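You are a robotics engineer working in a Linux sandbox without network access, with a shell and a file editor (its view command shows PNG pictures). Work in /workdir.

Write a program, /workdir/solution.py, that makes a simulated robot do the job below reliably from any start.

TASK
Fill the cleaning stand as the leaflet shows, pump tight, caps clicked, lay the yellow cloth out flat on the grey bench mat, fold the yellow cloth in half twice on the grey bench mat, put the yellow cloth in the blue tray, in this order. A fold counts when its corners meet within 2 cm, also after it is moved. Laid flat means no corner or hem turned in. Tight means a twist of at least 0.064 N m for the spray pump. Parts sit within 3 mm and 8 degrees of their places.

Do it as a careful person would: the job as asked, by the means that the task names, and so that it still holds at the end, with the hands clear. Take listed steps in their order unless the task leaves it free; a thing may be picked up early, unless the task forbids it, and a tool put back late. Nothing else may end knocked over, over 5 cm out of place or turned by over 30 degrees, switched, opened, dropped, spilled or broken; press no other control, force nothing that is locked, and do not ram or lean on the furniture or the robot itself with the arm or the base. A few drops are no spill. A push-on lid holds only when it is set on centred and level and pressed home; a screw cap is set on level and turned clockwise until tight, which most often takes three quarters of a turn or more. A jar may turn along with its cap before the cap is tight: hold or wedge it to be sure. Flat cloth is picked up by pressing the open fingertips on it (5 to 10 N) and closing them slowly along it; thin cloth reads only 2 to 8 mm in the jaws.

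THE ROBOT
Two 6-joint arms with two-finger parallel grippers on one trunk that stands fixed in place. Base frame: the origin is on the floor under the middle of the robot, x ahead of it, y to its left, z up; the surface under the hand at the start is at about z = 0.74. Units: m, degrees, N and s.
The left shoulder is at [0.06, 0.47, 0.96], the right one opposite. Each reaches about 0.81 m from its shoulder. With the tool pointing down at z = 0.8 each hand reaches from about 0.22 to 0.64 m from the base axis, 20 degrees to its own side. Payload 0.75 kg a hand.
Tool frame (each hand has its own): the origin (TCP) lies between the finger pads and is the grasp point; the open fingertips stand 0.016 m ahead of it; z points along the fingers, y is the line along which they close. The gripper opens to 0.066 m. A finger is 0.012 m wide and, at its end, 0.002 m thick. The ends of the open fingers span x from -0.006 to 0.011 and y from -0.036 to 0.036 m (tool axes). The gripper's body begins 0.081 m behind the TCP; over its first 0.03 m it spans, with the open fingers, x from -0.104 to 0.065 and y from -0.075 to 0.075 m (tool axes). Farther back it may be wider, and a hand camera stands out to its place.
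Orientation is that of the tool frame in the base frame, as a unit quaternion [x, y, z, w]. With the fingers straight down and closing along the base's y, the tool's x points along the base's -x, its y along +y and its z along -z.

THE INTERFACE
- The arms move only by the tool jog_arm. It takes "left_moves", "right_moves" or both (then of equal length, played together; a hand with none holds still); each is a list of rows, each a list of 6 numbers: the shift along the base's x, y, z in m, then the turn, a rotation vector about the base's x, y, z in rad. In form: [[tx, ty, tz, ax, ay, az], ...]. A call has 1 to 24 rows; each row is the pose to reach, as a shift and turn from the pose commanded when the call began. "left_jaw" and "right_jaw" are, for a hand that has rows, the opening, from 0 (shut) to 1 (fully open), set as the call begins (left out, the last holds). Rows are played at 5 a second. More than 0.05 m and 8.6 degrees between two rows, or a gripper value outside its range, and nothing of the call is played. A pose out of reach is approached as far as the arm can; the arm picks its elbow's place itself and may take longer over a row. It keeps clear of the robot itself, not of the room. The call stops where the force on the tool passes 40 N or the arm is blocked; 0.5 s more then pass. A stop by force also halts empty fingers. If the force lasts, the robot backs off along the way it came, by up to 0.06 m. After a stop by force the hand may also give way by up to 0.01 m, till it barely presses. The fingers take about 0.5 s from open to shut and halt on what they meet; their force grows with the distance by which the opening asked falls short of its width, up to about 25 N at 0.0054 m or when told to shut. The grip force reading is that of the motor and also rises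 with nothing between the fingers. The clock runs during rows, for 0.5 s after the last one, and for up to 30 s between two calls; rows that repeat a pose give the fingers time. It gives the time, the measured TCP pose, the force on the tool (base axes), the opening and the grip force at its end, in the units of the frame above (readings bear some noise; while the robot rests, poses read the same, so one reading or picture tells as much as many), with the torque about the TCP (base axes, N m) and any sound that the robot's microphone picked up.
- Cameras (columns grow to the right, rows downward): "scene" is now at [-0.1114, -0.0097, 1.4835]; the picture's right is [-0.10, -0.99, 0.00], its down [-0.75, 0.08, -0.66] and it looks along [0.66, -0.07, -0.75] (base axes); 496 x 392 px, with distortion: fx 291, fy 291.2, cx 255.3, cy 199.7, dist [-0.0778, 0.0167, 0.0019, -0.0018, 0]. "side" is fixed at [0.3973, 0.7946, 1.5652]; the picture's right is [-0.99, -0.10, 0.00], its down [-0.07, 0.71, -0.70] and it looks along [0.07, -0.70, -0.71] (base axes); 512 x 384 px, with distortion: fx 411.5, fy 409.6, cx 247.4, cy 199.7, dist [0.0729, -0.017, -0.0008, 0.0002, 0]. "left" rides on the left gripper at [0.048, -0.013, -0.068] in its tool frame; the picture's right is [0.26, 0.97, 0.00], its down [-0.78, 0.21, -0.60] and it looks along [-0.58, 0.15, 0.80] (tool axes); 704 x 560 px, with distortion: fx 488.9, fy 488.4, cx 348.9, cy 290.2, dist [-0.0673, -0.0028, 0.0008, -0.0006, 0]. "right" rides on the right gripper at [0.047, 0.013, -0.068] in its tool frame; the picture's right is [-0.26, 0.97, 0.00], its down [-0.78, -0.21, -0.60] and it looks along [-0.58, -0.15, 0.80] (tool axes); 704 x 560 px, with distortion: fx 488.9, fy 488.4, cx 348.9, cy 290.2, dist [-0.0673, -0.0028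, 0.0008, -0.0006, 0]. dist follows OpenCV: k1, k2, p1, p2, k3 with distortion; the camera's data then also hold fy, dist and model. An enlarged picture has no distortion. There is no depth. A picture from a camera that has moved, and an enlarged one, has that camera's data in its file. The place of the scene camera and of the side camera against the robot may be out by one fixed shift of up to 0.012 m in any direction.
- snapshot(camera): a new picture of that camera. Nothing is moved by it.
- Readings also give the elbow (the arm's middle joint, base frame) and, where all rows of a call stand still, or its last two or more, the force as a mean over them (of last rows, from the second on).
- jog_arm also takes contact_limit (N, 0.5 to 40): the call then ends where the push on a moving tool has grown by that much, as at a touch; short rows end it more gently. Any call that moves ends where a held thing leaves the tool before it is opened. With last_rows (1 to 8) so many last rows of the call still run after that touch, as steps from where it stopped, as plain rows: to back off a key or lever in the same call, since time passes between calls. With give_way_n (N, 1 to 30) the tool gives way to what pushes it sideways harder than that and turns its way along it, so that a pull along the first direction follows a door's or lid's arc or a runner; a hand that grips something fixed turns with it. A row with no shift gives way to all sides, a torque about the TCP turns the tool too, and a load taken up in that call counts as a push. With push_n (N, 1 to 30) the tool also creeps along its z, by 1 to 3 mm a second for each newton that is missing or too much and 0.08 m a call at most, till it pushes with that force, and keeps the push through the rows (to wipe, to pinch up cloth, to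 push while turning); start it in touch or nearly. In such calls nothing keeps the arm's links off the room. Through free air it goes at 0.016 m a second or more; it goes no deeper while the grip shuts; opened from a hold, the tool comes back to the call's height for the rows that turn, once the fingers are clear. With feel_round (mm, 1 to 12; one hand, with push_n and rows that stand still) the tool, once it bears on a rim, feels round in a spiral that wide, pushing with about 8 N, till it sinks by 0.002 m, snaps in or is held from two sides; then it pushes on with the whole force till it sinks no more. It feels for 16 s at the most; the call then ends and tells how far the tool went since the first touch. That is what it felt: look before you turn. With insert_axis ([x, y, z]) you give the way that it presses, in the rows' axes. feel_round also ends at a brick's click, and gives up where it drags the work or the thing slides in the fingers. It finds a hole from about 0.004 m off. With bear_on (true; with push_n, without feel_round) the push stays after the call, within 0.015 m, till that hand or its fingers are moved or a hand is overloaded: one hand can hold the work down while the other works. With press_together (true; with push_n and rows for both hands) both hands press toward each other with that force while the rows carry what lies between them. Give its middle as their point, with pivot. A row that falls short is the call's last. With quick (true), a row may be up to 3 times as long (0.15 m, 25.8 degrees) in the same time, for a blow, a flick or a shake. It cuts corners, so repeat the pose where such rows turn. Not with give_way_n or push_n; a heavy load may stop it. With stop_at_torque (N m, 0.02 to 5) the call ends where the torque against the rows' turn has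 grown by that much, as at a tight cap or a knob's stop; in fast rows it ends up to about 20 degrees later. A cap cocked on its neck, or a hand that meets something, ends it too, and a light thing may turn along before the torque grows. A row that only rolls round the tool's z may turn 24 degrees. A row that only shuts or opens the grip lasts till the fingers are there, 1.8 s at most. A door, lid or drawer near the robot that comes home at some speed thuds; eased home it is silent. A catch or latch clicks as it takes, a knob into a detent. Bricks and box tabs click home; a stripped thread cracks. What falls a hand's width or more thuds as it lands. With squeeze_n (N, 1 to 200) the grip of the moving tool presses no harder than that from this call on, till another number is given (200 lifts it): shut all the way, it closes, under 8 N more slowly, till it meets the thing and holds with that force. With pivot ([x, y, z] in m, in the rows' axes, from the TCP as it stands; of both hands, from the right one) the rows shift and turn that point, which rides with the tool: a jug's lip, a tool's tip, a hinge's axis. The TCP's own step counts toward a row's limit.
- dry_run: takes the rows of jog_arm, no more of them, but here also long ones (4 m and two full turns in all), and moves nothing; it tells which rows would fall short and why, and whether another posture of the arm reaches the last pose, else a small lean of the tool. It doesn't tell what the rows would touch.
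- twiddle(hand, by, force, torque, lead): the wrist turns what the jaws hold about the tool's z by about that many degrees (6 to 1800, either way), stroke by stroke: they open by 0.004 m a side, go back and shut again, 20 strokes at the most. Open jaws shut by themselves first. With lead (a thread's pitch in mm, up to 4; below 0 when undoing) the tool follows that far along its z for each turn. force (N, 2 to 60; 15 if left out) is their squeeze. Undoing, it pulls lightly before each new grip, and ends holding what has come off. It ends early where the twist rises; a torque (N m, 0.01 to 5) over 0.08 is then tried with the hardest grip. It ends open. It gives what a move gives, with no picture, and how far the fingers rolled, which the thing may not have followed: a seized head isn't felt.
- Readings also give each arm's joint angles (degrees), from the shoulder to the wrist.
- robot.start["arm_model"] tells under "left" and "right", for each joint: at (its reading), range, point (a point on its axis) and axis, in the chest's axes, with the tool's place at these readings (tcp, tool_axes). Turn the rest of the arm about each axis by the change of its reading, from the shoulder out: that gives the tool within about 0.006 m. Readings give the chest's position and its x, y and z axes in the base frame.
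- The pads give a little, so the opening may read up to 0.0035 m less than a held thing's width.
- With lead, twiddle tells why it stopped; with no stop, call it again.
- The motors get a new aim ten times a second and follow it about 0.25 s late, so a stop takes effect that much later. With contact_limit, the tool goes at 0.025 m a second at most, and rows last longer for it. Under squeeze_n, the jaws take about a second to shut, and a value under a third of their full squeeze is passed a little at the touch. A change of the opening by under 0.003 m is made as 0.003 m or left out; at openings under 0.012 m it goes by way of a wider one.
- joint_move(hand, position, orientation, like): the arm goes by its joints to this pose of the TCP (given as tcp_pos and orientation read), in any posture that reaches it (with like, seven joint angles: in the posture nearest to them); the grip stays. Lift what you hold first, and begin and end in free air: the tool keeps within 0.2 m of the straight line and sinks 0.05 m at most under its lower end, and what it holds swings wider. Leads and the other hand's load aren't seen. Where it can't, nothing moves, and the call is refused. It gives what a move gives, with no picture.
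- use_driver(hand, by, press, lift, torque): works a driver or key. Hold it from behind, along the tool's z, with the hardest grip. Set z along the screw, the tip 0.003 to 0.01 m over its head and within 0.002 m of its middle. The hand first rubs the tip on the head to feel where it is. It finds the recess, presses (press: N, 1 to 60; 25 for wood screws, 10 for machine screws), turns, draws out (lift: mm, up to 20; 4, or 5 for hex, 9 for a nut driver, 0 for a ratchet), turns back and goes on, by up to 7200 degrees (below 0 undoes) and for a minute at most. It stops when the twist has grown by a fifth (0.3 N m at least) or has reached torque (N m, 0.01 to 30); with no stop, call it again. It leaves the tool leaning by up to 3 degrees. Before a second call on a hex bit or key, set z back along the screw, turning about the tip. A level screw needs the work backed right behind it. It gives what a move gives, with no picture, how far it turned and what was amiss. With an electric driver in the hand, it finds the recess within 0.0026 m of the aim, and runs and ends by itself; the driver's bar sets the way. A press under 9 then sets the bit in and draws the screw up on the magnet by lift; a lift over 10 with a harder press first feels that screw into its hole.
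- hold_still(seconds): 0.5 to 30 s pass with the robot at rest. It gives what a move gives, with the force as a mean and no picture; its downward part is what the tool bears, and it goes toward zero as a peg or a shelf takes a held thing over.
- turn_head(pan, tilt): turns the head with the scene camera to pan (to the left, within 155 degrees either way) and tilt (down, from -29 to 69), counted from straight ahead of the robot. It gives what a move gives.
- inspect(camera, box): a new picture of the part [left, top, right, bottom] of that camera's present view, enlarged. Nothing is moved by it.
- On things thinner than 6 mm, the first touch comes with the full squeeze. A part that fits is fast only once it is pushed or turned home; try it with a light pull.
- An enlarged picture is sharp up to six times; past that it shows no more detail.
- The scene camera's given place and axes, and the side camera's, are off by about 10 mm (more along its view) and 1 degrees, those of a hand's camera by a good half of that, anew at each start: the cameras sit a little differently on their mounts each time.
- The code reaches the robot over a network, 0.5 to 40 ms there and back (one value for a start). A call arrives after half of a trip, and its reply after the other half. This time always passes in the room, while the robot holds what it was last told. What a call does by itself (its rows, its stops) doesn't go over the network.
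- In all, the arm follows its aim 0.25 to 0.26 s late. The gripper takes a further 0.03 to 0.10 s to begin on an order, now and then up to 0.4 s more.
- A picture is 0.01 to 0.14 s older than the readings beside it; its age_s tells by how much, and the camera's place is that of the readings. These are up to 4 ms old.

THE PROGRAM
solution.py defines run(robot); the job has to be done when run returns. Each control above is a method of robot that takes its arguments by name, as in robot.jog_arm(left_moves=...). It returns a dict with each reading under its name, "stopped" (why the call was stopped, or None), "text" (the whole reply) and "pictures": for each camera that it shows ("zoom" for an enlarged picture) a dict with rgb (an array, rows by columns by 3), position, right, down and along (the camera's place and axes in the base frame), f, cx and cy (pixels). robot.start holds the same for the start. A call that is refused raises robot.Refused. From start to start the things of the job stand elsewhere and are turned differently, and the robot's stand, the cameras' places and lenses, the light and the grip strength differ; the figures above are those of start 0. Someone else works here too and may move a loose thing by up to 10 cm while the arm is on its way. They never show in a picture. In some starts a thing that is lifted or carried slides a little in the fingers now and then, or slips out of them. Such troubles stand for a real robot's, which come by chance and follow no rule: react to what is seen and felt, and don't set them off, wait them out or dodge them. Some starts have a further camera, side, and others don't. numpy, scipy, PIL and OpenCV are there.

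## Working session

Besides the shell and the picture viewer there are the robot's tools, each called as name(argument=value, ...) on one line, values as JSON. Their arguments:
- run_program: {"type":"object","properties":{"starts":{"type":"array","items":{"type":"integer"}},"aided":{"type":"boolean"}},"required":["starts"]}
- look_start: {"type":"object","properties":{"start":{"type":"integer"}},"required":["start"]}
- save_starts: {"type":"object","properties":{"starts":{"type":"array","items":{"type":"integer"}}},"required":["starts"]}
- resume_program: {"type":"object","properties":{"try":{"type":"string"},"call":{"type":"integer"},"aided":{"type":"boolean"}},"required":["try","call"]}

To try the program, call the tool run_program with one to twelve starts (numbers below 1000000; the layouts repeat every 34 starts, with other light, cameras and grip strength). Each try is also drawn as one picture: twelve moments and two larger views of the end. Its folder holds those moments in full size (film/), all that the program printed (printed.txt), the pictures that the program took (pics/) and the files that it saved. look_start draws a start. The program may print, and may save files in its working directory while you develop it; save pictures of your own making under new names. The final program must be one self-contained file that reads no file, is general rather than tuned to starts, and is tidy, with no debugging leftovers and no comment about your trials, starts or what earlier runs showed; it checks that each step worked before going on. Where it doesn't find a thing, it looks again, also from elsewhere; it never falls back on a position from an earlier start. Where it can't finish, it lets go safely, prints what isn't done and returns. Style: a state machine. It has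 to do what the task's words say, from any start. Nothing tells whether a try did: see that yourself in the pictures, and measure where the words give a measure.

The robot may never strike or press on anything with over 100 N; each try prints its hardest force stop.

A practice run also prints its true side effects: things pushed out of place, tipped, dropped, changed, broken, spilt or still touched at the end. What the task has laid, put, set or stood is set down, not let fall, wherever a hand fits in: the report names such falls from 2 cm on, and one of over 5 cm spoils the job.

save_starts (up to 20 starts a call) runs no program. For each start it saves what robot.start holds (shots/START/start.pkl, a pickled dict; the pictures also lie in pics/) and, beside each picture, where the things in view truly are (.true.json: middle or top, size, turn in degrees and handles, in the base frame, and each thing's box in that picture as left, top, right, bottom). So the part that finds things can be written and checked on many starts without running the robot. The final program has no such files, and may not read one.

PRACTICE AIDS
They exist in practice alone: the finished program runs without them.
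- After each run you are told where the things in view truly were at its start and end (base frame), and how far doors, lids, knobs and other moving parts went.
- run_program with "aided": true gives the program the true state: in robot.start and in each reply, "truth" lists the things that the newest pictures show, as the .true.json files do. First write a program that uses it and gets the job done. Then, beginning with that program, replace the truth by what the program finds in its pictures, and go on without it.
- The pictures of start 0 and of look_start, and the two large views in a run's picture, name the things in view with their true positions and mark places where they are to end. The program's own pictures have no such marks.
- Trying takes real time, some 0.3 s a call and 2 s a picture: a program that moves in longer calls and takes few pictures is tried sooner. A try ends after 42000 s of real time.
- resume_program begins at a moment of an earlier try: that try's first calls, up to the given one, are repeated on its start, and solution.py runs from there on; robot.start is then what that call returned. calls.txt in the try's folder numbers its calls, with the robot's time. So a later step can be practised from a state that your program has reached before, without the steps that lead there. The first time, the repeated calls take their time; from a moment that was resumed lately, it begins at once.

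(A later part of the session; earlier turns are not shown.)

View /tmp/m.png

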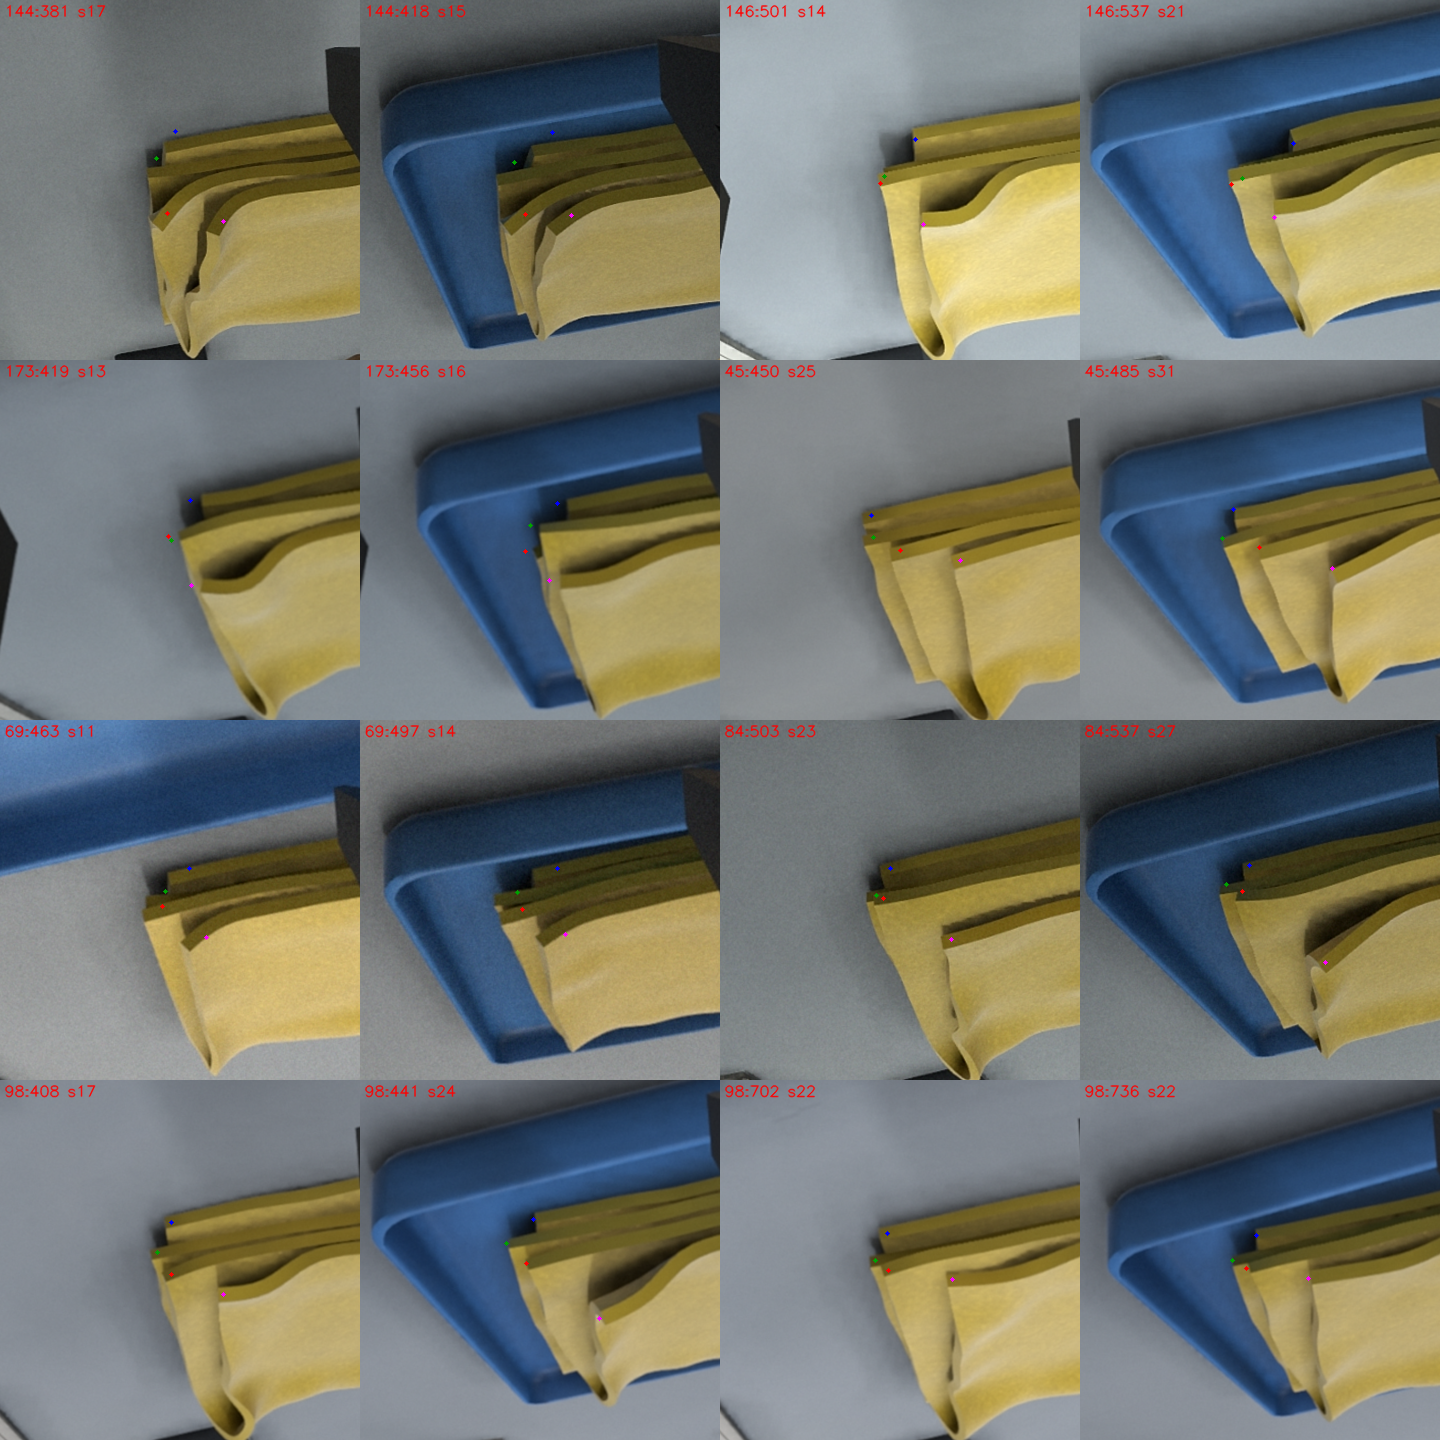

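```bash
cd /workdir/dev; cat e_res.py; echo -----; cat e16.py; echo -----; cat e_common.py; echo ----; cat mk.py; echo ---; cat harness.py | head -70; ls ../runs/028_start45 | head -30; ls -la --time-style=full-iso ../runs/025_start46 ../runs/026_start46 ../runs/027_start46 | grep -E "notes|log|printed|calls"
```

```text
exec(open('/workdir/dev/e_common.py').read())
exec(open('/workdir/dev/e_probe.py').read())
def resumed(robot,run,n):
    global JOB
    pics={c:robot.snapshot(camera=c) for c in ('left','right','scene')}
    robot.start=dict(robot.hold_still(seconds=0.5),pictures={c:r['pictures'][c] for c,r in pics.items()})
    JOB=J=Job(robot); d='/workdir/runs/'+run; v=pickle.load(open(d+'/cal.pkl','rb')); pickle.dump(v,open('cal.pkl','wb'))
    restore(J.bench,d+'/state/%04d.pkl'%n); J.cell.calibration.rise=v[30:].sum()
    for h in HANDS: J.cell.anchor(h,PARKED[h])
    return J
def stack(tag,F,order=None):
    C=np.array(TAP.truth['yellow cloth']['own_corners']); o=np.argsort(C[:,2]) if order is None else order
    A=np.array([F.open_sides[1],F.open_sides[0]])*1e3; tip=F.tip('right').p
    print(tag,'B',(C[o[0]]*1e3).round(),'TIO-B',((C[o[1:]]-C[o[0]])@A.T).round().ravel(),'z',(C[o,2]*1e3-740).round(),'max %.0f'%(length((C[:,None]-C[None])[...,:2]).max()*1e3),'tip-B',((tip-C[o[0]])@A.T).round(),'%.0f'%(tip[2]*1e3-740))
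    return o
-----
exec(open('/workdir/dev/e_res.py').read())
def move(F,outline,mode,tray,bite,order):
    quad=outline.quad(); mid=quad.mean(0); s1,s2=F.open_sides
    out={'C':-s1,'B':-s2,'D':s1,'A':-s1-s2,'E':s1+s2}[mode]; out=unit(out); diag=mode in 'AE'
    o=np.argsort(-(quad@out)); hem=quad[o[0]] if diag else quad[o[:2]].mean(0); inward=unit(mid-hem) if diag else None
    if not diag:
        inward=np.cross(UP,unit(quad[o[0]]-quad[o[1]])); inward*=np.sign(inward@(mid-hem))
        near=outline.points[np.abs((outline.points-hem)@np.cross(UP,inward))<0.01]; hem=near[(near@inward).argmin()]
    depth=np.ptp(outline.points@inward)
    way=max((tray.R@heading(a*DEG) for a in range(45*diag,360,90)),key=lambda w:-w@inward); turning=wrap(bearing(-way)-bearing(inward))
    pinch=Pinch(hem,inward,bite,4); pinches={'right':pinch}; hanging=depth-bite; start=0.125 if diag else 0.085
    F.plan_pinches(pinches,15,{'right':(tray.p,turning)})
    W=[F.posed(pinches,{'right':pinch.spot+inward*0.03+UP*(hanging+0.06)})]
    line=[(start,hanging+0.05)]+laying_line(start,bite-0.01-depth/2,hanging)
    W+=[F.posed(pinches,{'right':tray.p-way*b+UP*(z+0.016)},turning) for b,z in line]
    near=F.peek(pinches)['right']
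    P=near.points[near.shown&(np.abs((near.points-hem)@np.cross(UP,inward))<0.008)&(np.abs((near.points-hem)@inward)<0.02)]
    if diag: F.sight_corner(near,pinch,hem,inward)
    F.take(pinches); w=F.cell.arms['right'].width
    F.sweep(W[:1],0.015); probe('stack up'); F.sweep(W[1:2],0.02); F.sweep(W[2:],0.012); probe('stack down'); stack('   down',F,order); F.cell.view('right'); F.let_go(way); F.cell.view('right')
    F.open_sides=[rot_z(turning)@s for s in F.open_sides]; return w
def exp(robot):
    J=resumed(robot,'024_start46',363); F=J.folder; J.folds_made=2
    O=F.look(4); o=stack('start',F); home=Pose(at_height(O.quad().mean(0)+LEFT*0.0,TABLE),np.eye(3))
    for k,mode in enumerate(MODES):
        w=move(F,O,mode,J.bench.things['tray'].pose if k==len(MODES)-1 else home,BITE_,o)
        O=F.look(4); probe('judge'); stack('%s w%.1f'%(mode,w*1e3),F,o)
MODES='EEEE'; BITE_=0.052
-----
import os
S=int(os.getcwd().split('start')[-1])
def rep(c,h,tag='',goal=None):
    a=c.arms[h]; m=(goal or a.pose).offset_to(a.pose)
    note(tag,'p',a.pose.p*1e3,'err',m[:3]*1e3,m[3:]/DEG,'lag',(a.aim-a.q)/DEG,'F',TAP.last.get(h+'_contact_force'),'T',TAP.last.get(h+'_wrist_torque'),'w',a.width)
def begin(robot):
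    c=Cell(robot); b=Bench(c)
    for h in HANDS: c.anchor(h,PARKED[h])
    b.survey(); v=c.calibration.values
    note('cal',v[:6]/DEG,v[6:9]/MM,v[12:18]/DEG,v[18:21]/MM,v[24:27]/MM,v[27:]/DEG)
    pickle.dump(v,open('cal.pkl','wb')); save(b)
    for n,t in b.things.items():
        if n in robot.truth and n in PARTS: note('found',n,(t.point(t.shape.height/2)-robot.truth[n]['centre'])*1e3)
    note('missing',set(PARTS)-set(b.things))
    return c,b
def save(b):
    os.makedirs('state',exist_ok=True)
    pickle.dump(dict(things={n:(t.pose.p,t.pose.R) for n,t in b.things.items()},mounted=b.mounted,mat=b.mat,heap=b.heap,cal=b.cell.calibration.values),open('state/%04d.pkl'%TAP.n,'wb'))
def shape_of(n): return PARTS[n].shape if n in PARTS else FIXTURES[n][0] if n in FIXTURES else POST if n=='post' else LEAFLET
def restore(b,f):
    d=pickle.load(open(f,'rb')); b.things={n:Thing(shape_of(n),Pose(*v)) for n,v in d['things'].items()}; b.mounted=d['mounted']; b.mat=d['mat']; b.heap=d['heap']
    if b.cell: b.cell.calibration.values[:]=d['cal']
def tru(n):
    t=TAP.truth.get(n); return t and (t['centre'],t['tilt'],t['yaw'],t['foot_top_z'])
----
"""mk.py exp.py -> solution.py = parts + experiment (which defines exp(robot))"""
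import sys,build
src=build.source().replace('def run(robot)','def run_job(robot)')
src+='\n\nimport sys,traceback,pickle,time\nsys.path.insert(0,"/workdir/dev")\nfrom harness import Tap\ncv2.setNumThreads(1)\n'+open(sys.argv[1]).read()+'''
def run(robot):
    global note,TAP
    TAP=Tap(robot); note=TAP.note
    try: exp(TAP)
    except Exception: note(traceback.format_exc())
    TAP.end()
'''
open('/workdir/solution.py','w').write(src); compile(src,'solution.py','exec')
---
"""Dev wrapper: logs calls and notes; used as solution.py's helper."""
import pickle,time,re,os,sys,traceback
import numpy as np
np.set_printoptions(precision=2,suppress=True,linewidth=220)
class Tap:
    def __init__(s,robot):
        s.r=robot; s.Refused=robot.Refused; s.start=robot.start; s.n=0; s.t=0; s.f=open('log.pkl','wb'); s.txt=open('notes.txt','w'); s.truth={}; s.t0=time.time(); s.npic=0; s.tag=''
        s.keep('start',{},robot.start)
    def keep(s,name,k,r):
        for t in r.get('truth',[]): s.truth[t['name']]=t
        s.t=r.get('t',s.t); s.last=r
        e={a:b for a,b in r.items() if a!='pictures'}; e['pics']={c:{a:b for a,b in p.items() if a!='rgb'} for c,p in r['pictures'].items()}; e['n']=s.n; e['args']=k
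        if name!='start':
            import cv2
            for c,p in r['pictures'].items():
                os.makedirs('img',exist_ok=True); cv2.imwrite('img/%04d.png'%s.n,p['rgb'][...,::-1],[cv2.IMWRITE_PNG_COMPRESSION,1])
        pickle.dump((name,e),s.f); s.f.flush()
        extra=[l for l in r.get('text','').split('\n') if not re.match(r"(t:|left[_ ]|right[_ ]|chest |head pan|taken|[\d.]+ times|truth)",l) and l.strip()]
        if name!='start' and (extra or r.get('stopped')): s.note('  <',name,r.get('stopped') or '','|',' / '.join(extra)[:300])
    def __getattr__(s,name):
        def f(**k):
            try: r=getattr(s.r,name)(**k)
            except s.Refused as e: s.note('  < REFUSED',name,e); raise
            s.n+=1; s.keep(name,k,r); return r
        return f
    def note(s,*w): print('[%d %.0fs]'%(s.n,s.t),*w,file=s.txt,flush=True)
    def end(s): s.note('END wall %.0f cpu %.0f'%(time.time()-s.t0,time.process_time()))
def read_log(run):
    f=open(run+'/log.pkl','rb'); L=[]
    while True:
        try: L.append(pickle.load(f))
        except Exception: return L
cal.pkl
calls.txt
events.pkl
film
film.png
img
log.pkl
notes.txt
pics
printed.txt
solution.py
state
-rw-r--r--   1 agent agent    8194 1970-01-01 00:00:00.000000000 +0000 calls.txt
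-rw-r--r--   1 agent agent  206396 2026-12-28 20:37:12.051393025 +0000 log.pkl
-rw-r--r--   1 agent agent    1297 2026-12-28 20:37:12.075393026 +0000 notes.txt
-rw-r--r--   1 agent agent    1474 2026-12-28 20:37:12.075393026 +0000 printed.txt
-rw-r--r--   1 agent agent   9179 1970-01-01 00:00:00.000000000 +0000 calls.txt
-rw-r--r--   1 agent agent 421641 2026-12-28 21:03:20.731459190 +0000 log.pkl
-rw-r--r--   1 agent agent   5332 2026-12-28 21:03:20.768811620 +0000 notes.txt
-rw-r--r--   1 agent agent    703 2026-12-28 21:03:20.768811620 +0000 printed.txt
-rw-r--r--   1 agent agent   9407 1970-01-01 00:00:00.000000000 +0000 calls.txt
-rw-r--r--   1 agent agent 458162 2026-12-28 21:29:46.407526071 +0000 log.pkl
-rw-r--r--   1 agent agent   5450 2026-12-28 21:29:46.441514511 +0000 notes.txt
-rw-r--r--   1 agent agent   1049 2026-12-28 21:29:46.441514511 +0000 printed.txt
```

```bash
cd /workdir; cat parts/p40_arm.py parts/p72_mover.py
```

```text
# ---------------------------------------------------------------- moving the arms

ROW_SHIFT, ROW_TURN, MOST_ROWS = 0.048, 8.3 * DEG, 24
COMPLIANCE = np.array([0.25, 0.14, 0.13, 0.8, 0.8, 5.0]) * DEG  # of each joint, per N m


def straight(hand, start, end, step):
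    """Poses on the straight way, turning the way round that the wrist can go."""
    move = start.offset_to(end)
    if length(move[3:]) > 1.5:
        halfway = forward(hand, (inverse(hand, start) + inverse(hand, end)) / 2).R
        move[3:] = min(move[3:], move[3:] - 2 * np.pi * unit(move[3:]),
                       key=lambda way: length(rotvec_of(turn(way / 2) @ start.R @ halfway.T)))
    return [Pose(start.p + move[:3] * s, turn(move[3:] * s) @ start.R) for s in eased(move, step)]


def by_joints(hand, start, end, step):
    """Poses on the way on which all joints turn evenly."""
    first, last = inverse(hand, start), inverse(hand, end)
    move = np.r_[start.offset_to(end)[:3], (last - first)[3:] * 1.2]
    return [forward(hand, first + (last - first) * s) for s in eased(move, step)]


def eased(move, step):
    """The shares of a move that its rows reach; a fast move ends on a short row."""
    rows = max(length(move[:3]) / step, length(move[3:]) / (7.5 * DEG))
    count = max(1, int(np.ceil(rows)))
    shares = np.arange(1, count + 1) / count
    return np.r_[shares[:-1], 1 - 0.2 / count, 1] if rows > 0.5 and step > 0.015 else shares


def fits_rows(hand, aims):
    """Whether each step between these joint aims is short enough for a row."""
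    poses = [forward(hand, aim) for aim in aims]
    steps = np.array([start.offset_to(end) for start, end in zip(poses, poses[1:])])
    return length(steps[:, :3]).max() < ROW_SHIFT and length(steps[:, 3:]).max() < ROW_TURN


class Arm:
    """One arm: where it truly is, and how far its soft, rubbing joints have to be led."""

    def __init__(self, hand, calibration, reply):
        self.hand = hand
        self.calibration = calibration
        self.read(reply)
        self.aim = self.q.copy()
        self.lean = np.zeros(6)
        self.anchored = False

    def read(self, reply):
        self.q = read_joints(self.hand, reply)
        self.width = reply[self.hand + "_grip_width"]
        self.force = np.array(reply[self.hand + "_contact_force"])
        self.torque = np.array(reply[self.hand + "_wrist_torque"])

    @property
    def pose(self):
        return self.calibration.tool_pose(self.hand, self.q)

    def give(self, q):
        """How far each joint sags under its aim, and the half width of its friction band."""
        _, wrist, tool, axes = chain(self.hand, q)
        lever = (length((wrist - SHOULDER[self.hand])[:2]) + length((tool.p - SHOULDER[self.hand])[:2])) / 2
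        hanging = -np.cross(axes[3:5], tool.p - wrist)[:, 2]
        sag = np.array([0, 3.0 * lever - 0.15, 0.4, 1.7 * hanging[0], 1.7 * hanging[1] - 0.05, 0])
        band = np.array([0.2, 0.45 + 1.6 * lever, 0.5, 0.35, 0.3, 0.3])
        return sag * DEG, band * DEG

    def aims_along(self, poses):
        """Joint aims that lead the true tool through the poses."""
        aims, place = [], self.q.copy()
        for pose in poses:
            q = self.calibration.joints_for(self.hand, pose)
            sag, band = self.give(q)
            moves = np.abs(q - place) > 0.25 * DEG
            self.lean = np.where(moves, np.sign(q - place), self.lean * [0.5, 1, 0.8, 0.5, 0.5, 0.5])
            place = np.where(moves, q, place)
            aims.append(q - sag + self.lean * band)
        return aims

    def resting(self):
        """The aims that keep the arm where it is, with no load on the joints' friction."""
        return self.q - self.give(self.q)[0]

    def pushing(self, force):
        """The change of the joints' aims that makes a blocked tool push with that force."""
        return COMPLIANCE * (force @ jacobian(self.hand, self.q)[:3])


class Cell:
    """The robot with both arms and its cameras."""

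    def __init__(self, robot):
        self.robot = robot
        self.calibration = Calibration()
        self.arms = {hand: Arm(hand, self.calibration, robot.start) for hand in HANDS}
        self.lens = dict(robot.start["pictures"])
        self.heard = ""

    def call(self, control, **arguments):
        try:
            reply = getattr(self.robot, control)(**arguments)
        except self.robot.Refused as refusal:
            raise Trouble(f"{control} was refused: {refusal}") from refusal
        for arm in self.arms.values():
            if arm.hand + "_tcp_pos" in reply:
                arm.read(reply)
        self.heard += reply["text"]
        return reply

    def anchor(self, hand, pose):
        """Go there by the joints, through free air; afterwards the commanded pose is known."""
        arm = self.arms[hand]
        aim = arm.aims_along([pose])[-1]
        commanded = forward(hand, aim)
        self.call("joint_move", hand=hand, position=commanded.p.tolist(), like=readings_of(hand, aim).tolist(),
                  orientation=Rotation.from_matrix(commanded.R).as_quat().tolist())
        arm.aim, arm.anchored = aim, True

    def play(self, aims, jaws=None, **options):
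        """Send joint aims, a list for each hand, as rows; returns why the robot stopped, if it did."""
        rows = {hand: [self.arms[hand].aim] for hand in aims}
        for k in range(max(len(own) for own in aims.values())):
            for parts in itertools.count(1):
                legs = {hand: np.linspace(rows[hand][-1], own[min(k, len(own) - 1)], parts + 1) for hand, own in aims.items()}
                if all(fits_rows(hand, leg) for hand, leg in legs.items()):
                    break
            for hand, leg in legs.items():
                rows[hand] += list(leg[1:])
        pending = {hand: own[1:] for hand, own in rows.items()}
        stopped = None
        while any(pending.values()) and not stopped:
            arguments = dict(options)
            for hand in aims:
                arm, batch = self.arms[hand], pending[hand][:MOST_ROWS]
                start = forward(hand, arm.aim)
                arguments[hand + "_moves"] = [start.offset_to(forward(hand, aim)).tolist() for aim in batch]
                if jaws and hand in jaws:
                    arguments[hand + "_jaw"] = float(np.clip(jaws[hand] / JAW_SPAN, 0, 1))
                arm.aim, pending[hand] = batch[-1], pending[hand][MOST_ROWS:]
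            reply = self.call("jog_arm", **arguments)
            stopped = reply["stopped"] or ("a pose was out of reach" if "out of reach" in reply["text"] else None)
        if stopped:
            for hand in aims:
                self.lose_anchor(hand)
        return stopped

    def lose_anchor(self, hand):
        """The robot has changed the arm's aim by itself, to about the one that keeps the arm where it is."""
        arm = self.arms[hand]
        arm.aim, arm.anchored = arm.resting(), False

    def follow(self, paths, jaws=None, **options):
        """Lead the hands through lists of true poses."""
        stopped = self.play({hand: self.arms[hand].aims_along(path) for hand, path in paths.items()}, jaws, **options)
        if stopped:
            raise Trouble("the move was stopped: " + stopped)

    def move(self, hand, pose, step=0.04, jaw=None, **options):
        self.move_both({hand: pose}, step, None if jaw is None else {hand: jaw}, **options)

    def move_both(self, poses, step=0.04, jaws=None, **options):
        self.follow({hand: straight(hand, self.arms[hand].pose, pose, step) for hand, pose in poses.items()}, jaws, **options)

    def grip(self, jaws, rows=1, **options):
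        """Stand still while the fingers go to these openings."""
        self.play({hand: [self.arms[hand].aim] * rows for hand in jaws}, jaws, **options)

    def view(self, camera, around=None, margin=0.0):
        """A new picture, or the part of it around some points, enlarged, with a margin in metres."""
        if around is None:
            picture = self.lens[camera] = self.call("snapshot", camera=camera)["pictures"][camera]
        else:
            whole, points = self.placed(camera, self.lens[camera]), np.reshape(around, (-1, 3))
            pixels = whole.project(points)
            half = np.ptp(pixels, axis=0) / 2 + margin / whole.pixel_size(points.mean(0))
            half = whole.size * np.clip((half / whole.size).max(), 1 / 12, 0.5)
            middle = np.clip((pixels.min(0) + pixels.max(0)) / 2, half, whole.size - half)
            box = np.rint(np.r_[middle - half, middle + half]).astype(int).tolist()
            picture = self.call("inspect", camera=camera, box=box)["pictures"]["zoom"]
        view = self.placed(camera, picture)
        view.postures = {hand: (arm.q, arm.width) for hand, arm in self.arms.items()}
        self.hide_arms(view)
        return view

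    def placed(self, camera, picture):
        basis = given_pose(picture) if camera == "scene" else self.arms[camera].q
        return View(picture, camera, basis, self.calibration.camera_pose(camera, basis))

    def hide_arms(self, view):
        pieces = []
        for hand, (q, width) in view.postures.items():
            pieces += arm_pieces(hand, q + self.calibration.offsets(hand), width)[:6 if hand == view.camera else None]
        hide_pieces(view, [piece - UP * self.calibration.rise for piece in pieces])


def looking_at(hand, place, yaw, target):
    """The tool pose at this place whose camera has the target between and above the fingers."""
    pose = Pose(place, tool_down(yaw))
    for _ in range(3):
        camera = pose * CAMERA_MOUNT[hand]
        pose.R = turn_between(camera.R @ unit([0, -0.08, 1]), unit(target - camera.p)) @ pose.R
    return pose


class Mover:
    """Takes the hands through free air."""

    def __init__(self, bench):
        self.bench, self.cell, self.planner = bench, bench.cell, Planner(bench)

    def travel(self, goals, width=None, load=None):
        """Go to a pose for each hand, on a clear route; load is the grip on a part that comes along."""
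        arms, paths = self.cell.arms, {}
        for hand, goal in goals.items():
            legs = self.planner.route(hand, arms[hand].pose, goal, max(arms[hand].width, width or 0), load)
            paths[hand] = [pose for leg in legs for pose in leg + leg[-1:]][:-1]
        self.cell.follow(paths, None if width is None else dict.fromkeys(goals, width))
        for hand, goal in goals.items():
            if length(arms[hand].pose.p - goal.p) > 0.009:
                self.cell.anchor(hand, goal)
            if length(arms[hand].pose.p - goal.p) > 0.014:
                raise Trouble(f"the {hand} hand falls short")

    def park(self, hands=HANDS):
        away = {hand: PARKED[hand] for hand in hands if length(self.cell.arms[hand].pose.p - PARKED[hand].p) > 0.03}
        if away:
            self.travel(away)

    def withdraw(self, hand):
        """Open the fingers and take the hand up and away, from wherever it has come to a stop."""
        arm = self.cell.arms[hand]
        if length(arm.pose.p - PARKED[hand].p) > 0.03:
            if arm.width < 0.055:
                self.cell.grip({hand: arm.width + 0.012}, 2, squeeze_n=200)
            back = arm.pose * HOVER
            rise = UP * max(0, TABLE + 0.15 - arm.pose.p[2])
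            high = pulled_in(hand, back.shifted(rise + 0.03 * unit(at_height(PARKED[hand].p - back.p, 0))))
            self.cell.play({hand: arm.aims_along(straight(hand, arm.pose, back, 0.012) + straight(hand, back, high, 0.025))})
            self.cell.anchor(hand, high)
            try:
                self.park([hand])
            except Trouble:
                self.cell.anchor(hand, PARKED[hand])
```

```bash
cd /workdir/dev; tail -2 ../runs/025_start46/notes.txt ../runs/026_start46/notes.txt ../runs/027_start46/notes.txt; for s in 45 98 144 84 69; do ls ../runs/028_start$s/state | tr '\n' ' '; echo; done; python3 tn.py 028_start45 414 450 | cut -c1-230 | head -50
```

```text
0025.pkl 0039.pkl 0064.pkl 0116.pkl 0175.pkl 0189.pkl 0204.pkl 0218.pkl 0233.pkl 0258.pkl 0269.pkl 0295.pkl 0301.pkl 0319.pkl 0353.pkl 0384.pkl 0416.pkl 0447.pkl 0482.pkl 0518.pkl 0537.pkl 0548.pkl 0583.pkl 0616.pkl 0648.pkl 0683.pkl 
0025.pkl 0039.pkl 0053.pkl 0081.pkl 0118.pkl 0157.pkl 0171.pkl 0182.pkl 0196.pkl 0210.pkl 0225.pkl 0236.pkl 0251.pkl 0257.pkl 0276.pkl 0307.pkl 0340.pkl 0374.pkl 0405.pkl 0438.pkl 0472.pkl 0491.pkl 0519.pkl 0538.pkl 0569.pkl 0604.pkl 0636.pkl 0668.pkl 0699.pkl 0733.pkl 
0025.pkl 0040.pkl 0055.pkl 0133.pkl 0163.pkl 0177.pkl 0189.pkl 0203.pkl 0217.pkl 0231.pkl 0243.pkl 0257.pkl 0264.pkl 0283.pkl 0313.pkl 0345.pkl 0378.pkl 0415.pkl 0429.pkl 
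0025.pkl 0039.pkl 0054.pkl 0091.pkl 0131.pkl 0168.pkl 0182.pkl 0190.pkl 0204.pkl 0218.pkl 0242.pkl 0253.pkl 0346.pkl 0352.pkl 0383.pkl 0417.pkl 0443.pkl 0469.pkl 0500.pkl 0534.pkl 0568.pkl 0588.pkl 0622.pkl 0653.pkl 0685.pkl 0717.pkl 
0025.pkl 0039.pkl 0065.pkl 0094.pkl 0124.pkl 0164.pkl 0178.pkl 0190.pkl 0204.pkl 0222.pkl 0236.pkl 0244.pkl 0330.pkl 0336.pkl 0366.pkl 0397.pkl 0429.pkl 0460.pkl 0494.pkl 0507.pkl tail: option used in invalid context -- 2
Traceback (most recent call last):
  File "/workdir/dev/tn.py", line 4, in <module>
    for l in open(f'/workdir/runs/{r}_start{s}/notes.txt').read().replace('\n ',' ').split('\n'):
             ~~~~^^^^^^^^^^^^^^^^^^^^^^^^^^^^^^^^^^^^^^^^^
FileNotFoundError: [Errno 2] No such file or directory: '/workdir/runs/028_startstart45/notes.txt'
```

```bash
cd /workdir/dev; for r in 025 026 027; do tail -n1 ../runs/${r}_start46/notes.txt; done; for s in 45 98 144; do tail -n1 ../runs/028_start$s/notes.txt; done; python3 tn.py 028_45 414 450 | cut -c1-230 | head -50; sed -n '414,418p' ../runs/028_start45/calls.txt
```

```text
[51 510s] END wall 249 cpu 3
[100 588s] END wall 672 cpu 3
[111 590s] END wall 1004 cpu 3
[683 964s] END wall 4272 cpu 44
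[743 1061s] END wall 5165 cpu 51
[429 554s] END wall 1908 cpu 33
[416 545s] TRUE judge open 0.53 top 0.762 [ 300 -245 754 588 -242 750 584 -245 743 287 -242 744] d01 12 23 30 02 13 [288 9 297 17 284 301]
[416 545s] SHAPE [135.16 299.95 138.65 295.04] [322.82 332.05] fill 1.058 area 0.478 [(0.5), (0.5), (1.0), (0.7)]
[416 545s] STATE fold dust blower
[416 545s] FOLD 2 [[ 0.49 -0.1 0.75] [ 0.48 -0.24 0.75]]
[419 550s] corner 2 [-2.71 -4.86 0. ]
[419 550s] corner 2 [-0.7 -3.02 0. ]
[421 553s] swept [('left', ([-0.55, 1.89, -3.88]), 0.0585), ('right', ([ 1.46, 0.15, -0.3 ]), 0.0592)]
[422 554s] swept [('left', ([ 0.42, -0.4 , -1.21]), 0.0585), ('right', ([-0.7 , -1.02, -0.3 ]), 0.0592)]
[423 555s] press [('left', ([ 1.04, -1.47, -0.21]), ([-3.4, 5.1, 7. ])), ('right', ([-1.51, -0.95, -0.62]), ([-4.1, -5.4, 5.9]))]
[426 568s] pinched [('left', ([ 0.87, -1.2 , -2.17]), 0.0044), ('right', ([-0.97, 0.83, -0.84]), 0.0075)]
[427 569s] swept [('left', ([ 0.99, 0.4 , -3.38]), 0.0041), ('right', ([-0.49, 0.47, -0.1 ]), 0.0065)]
[427 569s] flaps {'left': ((54.16794742307045), (25.50419224119822), 4.1000000000000005), 'right': ((51.54946547526852), (-22.940916479805693), 6.5)}
[428 571s] swept [('left', ([-2.6 , 1.12, -2.52]), 0.0041), ('right', ([1.22, 1.93, 1.49]), 0.0065)]
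[430 571s] ends 1 [[-0.29 -5.28]]
[431 572s] swept [('left', ([0.42, 0.32, 0.12]), 0.0041), ('right', ([ 1.35, 0.53, -0.19]), 0.0061)]
[433 572s] ends 2 [[19.82 0.36]]
[434 576s] swept [('left', ([-1.35, 1.07, -3.75]), 0.0041), ('right', ([ 1.48, 0.58, -0.15]), 0.0061)]
[435 576s] ends 2 [[-0.53 -0.71]]
[436 577s] swept [('left', ([-2.37, -0.32, -1.69]), 0.0041), ('right', ([ 1.5 , 0.16, -1.38]), 0.0061)]
[437 577s] ends 1 [[ 3.91 -0.22]]
[440 580s] swept [('left', ([-0.08, -0.3 , 1. ]), 0.0279), ('right', ([ 1.43, -0.69, 0.19]), 0.0303)]
[442 583s] swept [('left', ([ 0.25, 0.47, -0.51]), 0.05), ('right', ([ 0.72, -0.17, -0.45]), 0.0524)]
[444 583s] STATE judge_cloth dust blower
[447 588s] TRUE judge open 0.27 top 0.783 [ 491 -249 757 499 -248 749 498 -251 743 474 -247 764] d01 12 23 30 02 13 [11 7 32 18 16 29]
[447 588s] SHAPE [148. 143.78 144.92 134.31] [190.57 212.61] fill 1.001 area 0.225 [(1.0), (0.7), (1.0), (0.8)]
414 545.4 s jog_arm
415 545.4 s snapshot
416 545.5 s inspect
417 550.4 s jog_arm
418 550.4 s snapshot
```

```bash
cd /workdir/dev; cat > e18.py <<'E'
exec(open('/workdir/dev/e_res.py').read())
import json
def exp(robot):
    num=int(os.getcwd().split('/')[-1][:3]); V=json.load(open('/workdir/dev/variants.json')); run,n,name=V['runs'][str(num)]; v=V['variants'][name]
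    FOLD_PINCH[2]=(v['bite'],v.get('beside',0.024),v['gap']); PINCH_STEP[2]=v['step']; FLAP_LOSS[2]=v.get('loss',0.010)
    global TWO_LAYERS; TWO_LAYERS=0
    if v.get('floor'):
        old=Pinch.tool_at; Pinch.tool_at=lambda s,y,t: old(s,y,t).shifted(UP*v['floor'])
    if 'code' in v: exec(open('/workdir/dev/'+v['code']).read(),globals())
    J=resumed(robot,run,n); F=J.folder; J.folds_made=2
    q=F.look(2).quad(); c0=np.array(TAP.truth['yellow cloth']['own_corners']); o=np.argsort(c0[:,0])
    O,I=sorted(o[:2],key=lambda i:c0[i,2]); B,T=sorted(o[2:],key=lambda i:c0[i,2]); order=np.array([B,T,I,O])
    plan=F.plan_second_fold(q)
    take=F.take
    def seen_take(p):
        take(p); F.cell.view('right'); F.cell.view('left'); C=np.array(TAP.truth['yellow cloth']['own_corners'])
        print('taken w',[round(a.width*1e3,1) for a in F.cell.arms.values()],'O,I-tip',((C[[O,I]]-F.tip('right').p)*1e3).round().ravel(),'B,T moved',((C-c0)[[B,T],:2]*1e3).round().ravel())
    F.take=seen_take
    F.fold(q,*plan); out=F.look(4); probe('judge'); print(run,n,name,'I-O0',((c0[I]-c0[O])[:2]*1e3).round()); stack('RESULT',F,order)
    q=out.quad(); corner=F.open_corner(q); side=rot_z(-45*DEG)@unit(corner-q.mean(0))
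    F.side_view(corner,side,33*DEG); probe('inspected',[0,TAP.n,0,0,0])
E
cat > variants.json <<'E'
{"variants":{
 "onO":{"bite":0.050,"gap":-0.005,"step":0.006,"floor":0.005,"loss":0.006},
 "step10":{"bite":0.048,"gap":0.005,"step":0.0095},
 "base":{"bite":0.048,"gap":0.005,"step":0.013},
 "onI":{"bite":0.058,"gap":-0.018,"step":0.0,"floor":0.011,"loss":0.004}},
 "runs":{"29":["028_start45",416,"onO"],"30":["028_start98",374,"onO"],"31":["028_start144",345,"onO"]}}
E
python3 mk.py e18.py
```

```text
(no output)
```

resume_program(try="028_start45", call=416, aided=true)

```text
start 45: the program ran to its end; ended at 595 s after 43 calls; force stops 0; side effects: none; picture: runs/029_start45/film.png
truly, at the start (base frame, m): spray bottle middle [0.393, -0.144, 0.781], turned -6.0 degrees; swab tube middle [0.453, 0.052, 0.778], turned -118.0 degrees; dust blower middle [0.455, 0.144, 0.799], turned -20.0 degrees; dust brush middle [0.343, 0.137, 0.799], turned -98.0 degrees; spray pump middle [0.375, -0.013, 0.753], turned 119.0 degrees; blue cap middle [0.446, -0.001, 0.751], turned 121.0 degrees; green cap middle [0.457, 0.219, 0.748], turned 142.0 degrees; yellow cloth middle [0.513, -0.234, 0.761], its own corners [[0.501, -0.145, 0.743], [0.539, -0.239, 0.743], [0.611, -0.341, 0.743], [0.441, -0.183, 0.753]], 24% lying open; grey bench mat top [0.595, -0.17, 0.74], turned -90.0 degrees; care tray top [0.445, -0.482, 0.744], turned -90.0 degrees; drilled block middle [0.339, 0.107, 0.772], turned -98.0 degrees; blue tray middle [0.445, -0.482, 0.751], turned -90.0 degrees
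truly, at the end (base frame, m): spray bottle middle [0.549, 0.157, 0.786], turned -33.0 degrees; swab tube middle [0.549, 0.073, 0.783], turned 122.0 degrees; dust blower middle [0.55, 0.026, 0.804], turned -45.0 degrees; dust brush middle [0.549, 0.109, 0.8], turned -111.0 degrees; spray pump middle [0.549, 0.157, 0.803], turned 70.0 degrees; blue cap middle [0.549, 0.157, 0.841], turned 137.0 degrees; green cap middle [0.549, 0.073, 0.819], turned 85.0 degrees; yellow cloth middle [0.409, -0.156, 0.753], its own corners [[0.457, -0.241, 0.755], [0.512, -0.23, 0.75], [0.51, -0.234, 0.743], [0.273, -0.119, 0.771]], 35% lying open; grey bench mat top [0.595, -0.17, 0.74], turned -90.0 degrees; care tray top [0.445, -0.482, 0.744], turned -90.0 degrees; blue tray middle [0.445, -0.482, 0.751], turned -90.0 degrees; press bar middle [0.313, 0.695, 0.756], turned -90.0 degrees; phone frame middle [0.345, 0.445, 0.756], turned -90.0 degrees; thumb nut middle [0.385, 0.607, 0.751], turned -90.0 degrees; leaflet middle [0.738, -0.014, 0.873], turned -80.0 degrees; press parts board middle [0.353, 0.695, 0.746], turned -90.0 degrees
taken w [3.7, 2.4] O,I-tip [-34. -13. -43.  -4. -21.  12.] B,T moved [-2.  1. -3.  2.]
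028_start45 416 onO I-O0 [13. -3.]
RESULT B [ 510. -234.  743.] TIO-B [   2.   -4.  -53.    7. -243. -115.] z [ 3. 10. 15. 31.] max 264 tip-B [-259.  287.] 292
```

resume_program(try="028_start98", call=374, aided=true)

```text
start 98: the program ran to its end; ended at 545 s after 43 calls; force stops 0; side effects: none; picture: runs/030_start98/film.png
truly, at the start (base frame, m): spray bottle middle [0.54, 0.237, 0.781], turned -68.0 degrees; swab tube middle [0.487, 0.278, 0.778], turned 22.0 degrees; dust blower middle [0.413, 0.303, 0.799], turned -177.0 degrees; dust brush middle [0.353, 0.21, 0.799], turned -67.0 degrees; spray pump middle [0.417, -0.051, 0.753], turned 148.0 degrees; blue cap middle [0.378, 0.051, 0.751], turned 1.0 degrees; green cap middle [0.392, 0.368, 0.748], turned -109.0 degrees; yellow cloth middle [0.576, -0.165, 0.758], its own corners [[0.55, -0.077, 0.743], [0.61, -0.152, 0.743], [0.696, -0.254, 0.743], [0.448, -0.176, 0.743]], 34% lying open; grey bench mat top [0.645, -0.07, 0.74], turned -90.0 degrees; care tray top [0.495, -0.382, 0.744], turned -90.0 degrees; drilled block middle [0.365, 0.183, 0.772], turned -67.0 degrees; blue tray middle [0.495, -0.382, 0.751], turned -90.0 degrees
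truly, at the end (base frame, m): spray bottle middle [0.599, 0.257, 0.786], turned -91.0 degrees; swab tube middle [0.599, 0.173, 0.783], turned 106.0 degrees; dust blower middle [0.599, 0.126, 0.804], turned -46.0 degrees; dust brush middle [0.6, 0.209, 0.8], turned 2.0 degrees; spray pump middle [0.599, 0.257, 0.803], turned 73.0 degrees; blue cap middle [0.599, 0.257, 0.841], turned 26.0 degrees; green cap middle [0.599, 0.173, 0.819], turned -152.0 degrees; yellow cloth middle [0.467, -0.098, 0.752], its own corners [[0.536, -0.189, 0.76], [0.547, -0.179, 0.75], [0.543, -0.182, 0.743], [0.364, -0.029, 0.743]], 33% lying open; grey bench mat top [0.645, -0.07, 0.74], turned -90.0 degrees; care tray top [0.495, -0.382, 0.744], turned -90.0 degrees; blue tray middle [0.495, -0.382, 0.751], turned -90.0 degrees; phone frame middle [0.395, 0.545, 0.756], turned -90.0 degrees; thumb nut middle [0.435, 0.707, 0.751], turned -90.0 degrees; press bar middle [0.363, 0.795, 0.756], turned -90.0 degrees; glass back middle [0.5, 0.545, 0.753], turned -90.0 degrees; large parts board middle [0.514, 0.545, 0.746], turned -90.0 degrees
taken w [4.7, 7.3] O,I-tip [-43. -17. -44.  -8. -19.  12.] B,T moved [-15.  -9. -15.  -9.]
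028_start98 374 onO I-O0 [13. -1.]
RESULT B [ 543. -182.  743.] TIO-B [   4.   -3.   -6.    7. -191. -153.] z [ 3. 10. 20.  3.] max 237 tip-B [-279.  338.] 295
```

```bash
cd /workdir/runs; ls -d 029* 030*; tail -n1 029*/notes.txt; tail -n1 030*/notes.txt; ls -l --time-style=full-iso 029*/cal.pkl 030*/cal.pkl 029*/notes.txt 030*/notes.txt
```

```text
029_start45
030_start98
[43 595s] END wall 249 cpu 4
[43 545s] END wall 264 cpu 5
-rw-r--r-- 1 agent agent  396 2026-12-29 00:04:08.275209395 +0000 029_start45/cal.pkl
-rw-r--r-- 1 agent agent 1941 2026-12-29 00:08:12.127927006 +0000 029_start45/notes.txt
-rw-r--r-- 1 agent agent  396 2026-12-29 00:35:29.285238578 +0000 030_start98/cal.pkl
-rw-r--r-- 1 agent agent 1936 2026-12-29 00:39:48.620006997 +0000 030_start98/notes.txt
```

```bash
cd /workdir/dev; python3 - <<'E'
import json
V=json.load(open('variants.json'))
V['runs']={"31":["028_start45",416,"step10"],"32":["028_start98",374,"step10"],"33":["028_start45",416,"base"],"34":["028_start98",374,"base"]}
json.dump(V,open('variants.json','w'))
E
```

```text
(no output)
```

resume_program(try="028_start45", call=416, aided=true)

```text
start 45: the program ran to its end; ended at 593 s after 43 calls; force stops 0; side effects: none; picture: runs/031_start45/film.png
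truly, at the start (base frame, m): spray bottle middle [0.393, -0.144, 0.781], turned -6.0 degrees; swab tube middle [0.453, 0.052, 0.778], turned -118.0 degrees; dust blower middle [0.455, 0.144, 0.799], turned -20.0 degrees; dust brush middle [0.343, 0.137, 0.799], turned -98.0 degrees; spray pump middle [0.375, -0.013, 0.753], turned 119.0 degrees; blue cap middle [0.446, -0.001, 0.751], turned 121.0 degrees; green cap middle [0.457, 0.219, 0.748], turned 142.0 degrees; yellow cloth middle [0.513, -0.234, 0.761], its own corners [[0.501, -0.145, 0.743], [0.539, -0.239, 0.743], [0.611, -0.341, 0.743], [0.441, -0.183, 0.753]], 24% lying open; grey bench mat top [0.595, -0.17, 0.74], turned -90.0 degrees; care tray top [0.445, -0.482, 0.744], turned -90.0 degrees; drilled block middle [0.339, 0.107, 0.772], turned -98.0 degrees; blue tray middle [0.445, -0.482, 0.751], turned -90.0 degrees
truly, at the end (base frame, m): spray bottle middle [0.549, 0.157, 0.786], turned -33.0 degrees; swab tube middle [0.549, 0.073, 0.783], turned 122.0 degrees; dust blower middle [0.55, 0.026, 0.804], turned -45.0 degrees; dust brush middle [0.549, 0.109, 0.8], turned -111.0 degrees; spray pump middle [0.549, 0.157, 0.803], turned 70.0 degrees; blue cap middle [0.549, 0.157, 0.841], turned 137.0 degrees; green cap middle [0.549, 0.073, 0.819], turned 85.0 degrees; yellow cloth middle [0.412, -0.173, 0.752], its own corners [[0.466, -0.25, 0.76], [0.493, -0.243, 0.75], [0.49, -0.246, 0.743], [0.449, -0.242, 0.764]], 28% lying open; grey bench mat top [0.595, -0.17, 0.74], turned -90.0 degrees; care tray top [0.445, -0.482, 0.744], turned -90.0 degrees; blue tray middle [0.445, -0.482, 0.751], turned -90.0 degrees; press bar middle [0.313, 0.695, 0.756], turned -90.0 degrees; phone frame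 middle [0.345, 0.445, 0.756], turned -90.0 degrees; thumb nut middle [0.385, 0.607, 0.751], turned -90.0 degrees; press parts board middle [0.353, 0.695, 0.746], turned -90.0 degrees; leaflet middle [0.738, -0.014, 0.873], turned -80.0 degrees
taken w [6.1, 6.5] O,I-tip [ -6. -17.   4. -10. -27.  11.] B,T moved [-14.   4. -14.   5.]
028_start45 416 step10 I-O0 [13. -3.]
RESULT B [ 490. -246.  743.] TIO-B [  3.  -3. -24.   4. -41.  -4.] z [ 3. 10. 20. 24.] max 44 tip-B [-240.  275.] 291
```

resume_program(try="028_start98", call=374, aided=true)

```text
start 98: the program ran to its end; ended at 545 s after 43 calls; force stops 0; side effects: none; picture: runs/032_start98/film.png
truly, at the start (base frame, m): spray bottle middle [0.54, 0.237, 0.781], turned -68.0 degrees; swab tube middle [0.487, 0.278, 0.778], turned 22.0 degrees; dust blower middle [0.413, 0.303, 0.799], turned -177.0 degrees; dust brush middle [0.353, 0.21, 0.799], turned -67.0 degrees; spray pump middle [0.417, -0.051, 0.753], turned 148.0 degrees; blue cap middle [0.378, 0.051, 0.751], turned 1.0 degrees; green cap middle [0.392, 0.368, 0.748], turned -109.0 degrees; yellow cloth middle [0.576, -0.165, 0.758], its own corners [[0.55, -0.077, 0.743], [0.61, -0.152, 0.743], [0.696, -0.254, 0.743], [0.448, -0.176, 0.743]], 34% lying open; grey bench mat top [0.645, -0.07, 0.74], turned -90.0 degrees; care tray top [0.495, -0.382, 0.744], turned -90.0 degrees; drilled block middle [0.365, 0.183, 0.772], turned -67.0 degrees; blue tray middle [0.495, -0.382, 0.751], turned -90.0 degrees
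truly, at the end (base frame, m): spray bottle middle [0.599, 0.257, 0.786], turned -91.0 degrees; swab tube middle [0.599, 0.173, 0.783], turned 106.0 degrees; dust blower middle [0.599, 0.126, 0.804], turned -46.0 degrees; dust brush middle [0.6, 0.209, 0.8], turned 2.0 degrees; spray pump middle [0.599, 0.257, 0.803], turned 73.0 degrees; blue cap middle [0.599, 0.257, 0.841], turned 26.0 degrees; green cap middle [0.599, 0.173, 0.819], turned -152.0 degrees; yellow cloth middle [0.48, -0.1, 0.752], its own corners [[0.543, -0.188, 0.744], [0.544, -0.167, 0.746], [0.535, -0.172, 0.743], [0.528, -0.187, 0.761]], 28% lying open; grey bench mat top [0.645, -0.07, 0.74], turned -90.0 degrees; care tray top [0.495, -0.382, 0.744], turned -90.0 degrees; blue tray middle [0.495, -0.382, 0.751], turned -90.0 degrees; phone frame middle [0.395, 0.545, 0.756], turned -90.0 degrees; thumb nut middle [0.435, 0.707, 0.751], turned -90.0 degrees; press bar middle [0.363, 0.795, 0.756], turned -90.0 degrees; glass back middle [0.5, 0.545, 0.753], turned -90.0 degrees; large parts board middle [0.514, 0.545, 0.746], turned -90.0 degrees
taken w [6.3, 6.5] O,I-tip [ -6. -14.   8. -10. -16.  26.] B,T moved [-23.   0. -22.   1.]
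028_start98 374 step10 I-O0 [13. -1.]
RESULT B [ 535. -172.  743.] TIO-B [ 8. -5.  9. 16. -6. 15.] z [ 3.  6.  4. 21.] max 26 tip-B [-265.  349.] 295
```

```bash
cd /workdir/dev; cat > t_tk.py <<'E'
from t_ev import *
ims=[];lab=[]
for run in sys.argv[1:]:
    d=glob.glob(f'/workdir/runs/{run}_start*')[0]; E=events(d); R=Run(d.split('/')[-1])
    tk=[e for e in E if e['tag']=='taken'][0]; fo=[e for e in E if e['tag']=='folded'][0]; ins=[e for e in E if e['tag']=='inspected'][0]
    for n,C in ((tk['n']+1,tk['C']),(fo['n'],fo['C']),(int(ins['data'][1]),ins['C'])):
        v=R.view(n); im=bgr(v)
        for k,p in enumerate(v.project(C)): cv2.circle(im,tuple(np.rint(p).astype(int)),3,[(255,0,0),(0,160,0),(0,0,255),(255,0,255)][k],-1)
        ims.append(im); lab.append('%s:%d'%(run,n))
cv2.imwrite('/tmp/m.png',mont(ims,3,520,lab))
E
python3 t_tk.py 031 032
```

```text
(no output)
```

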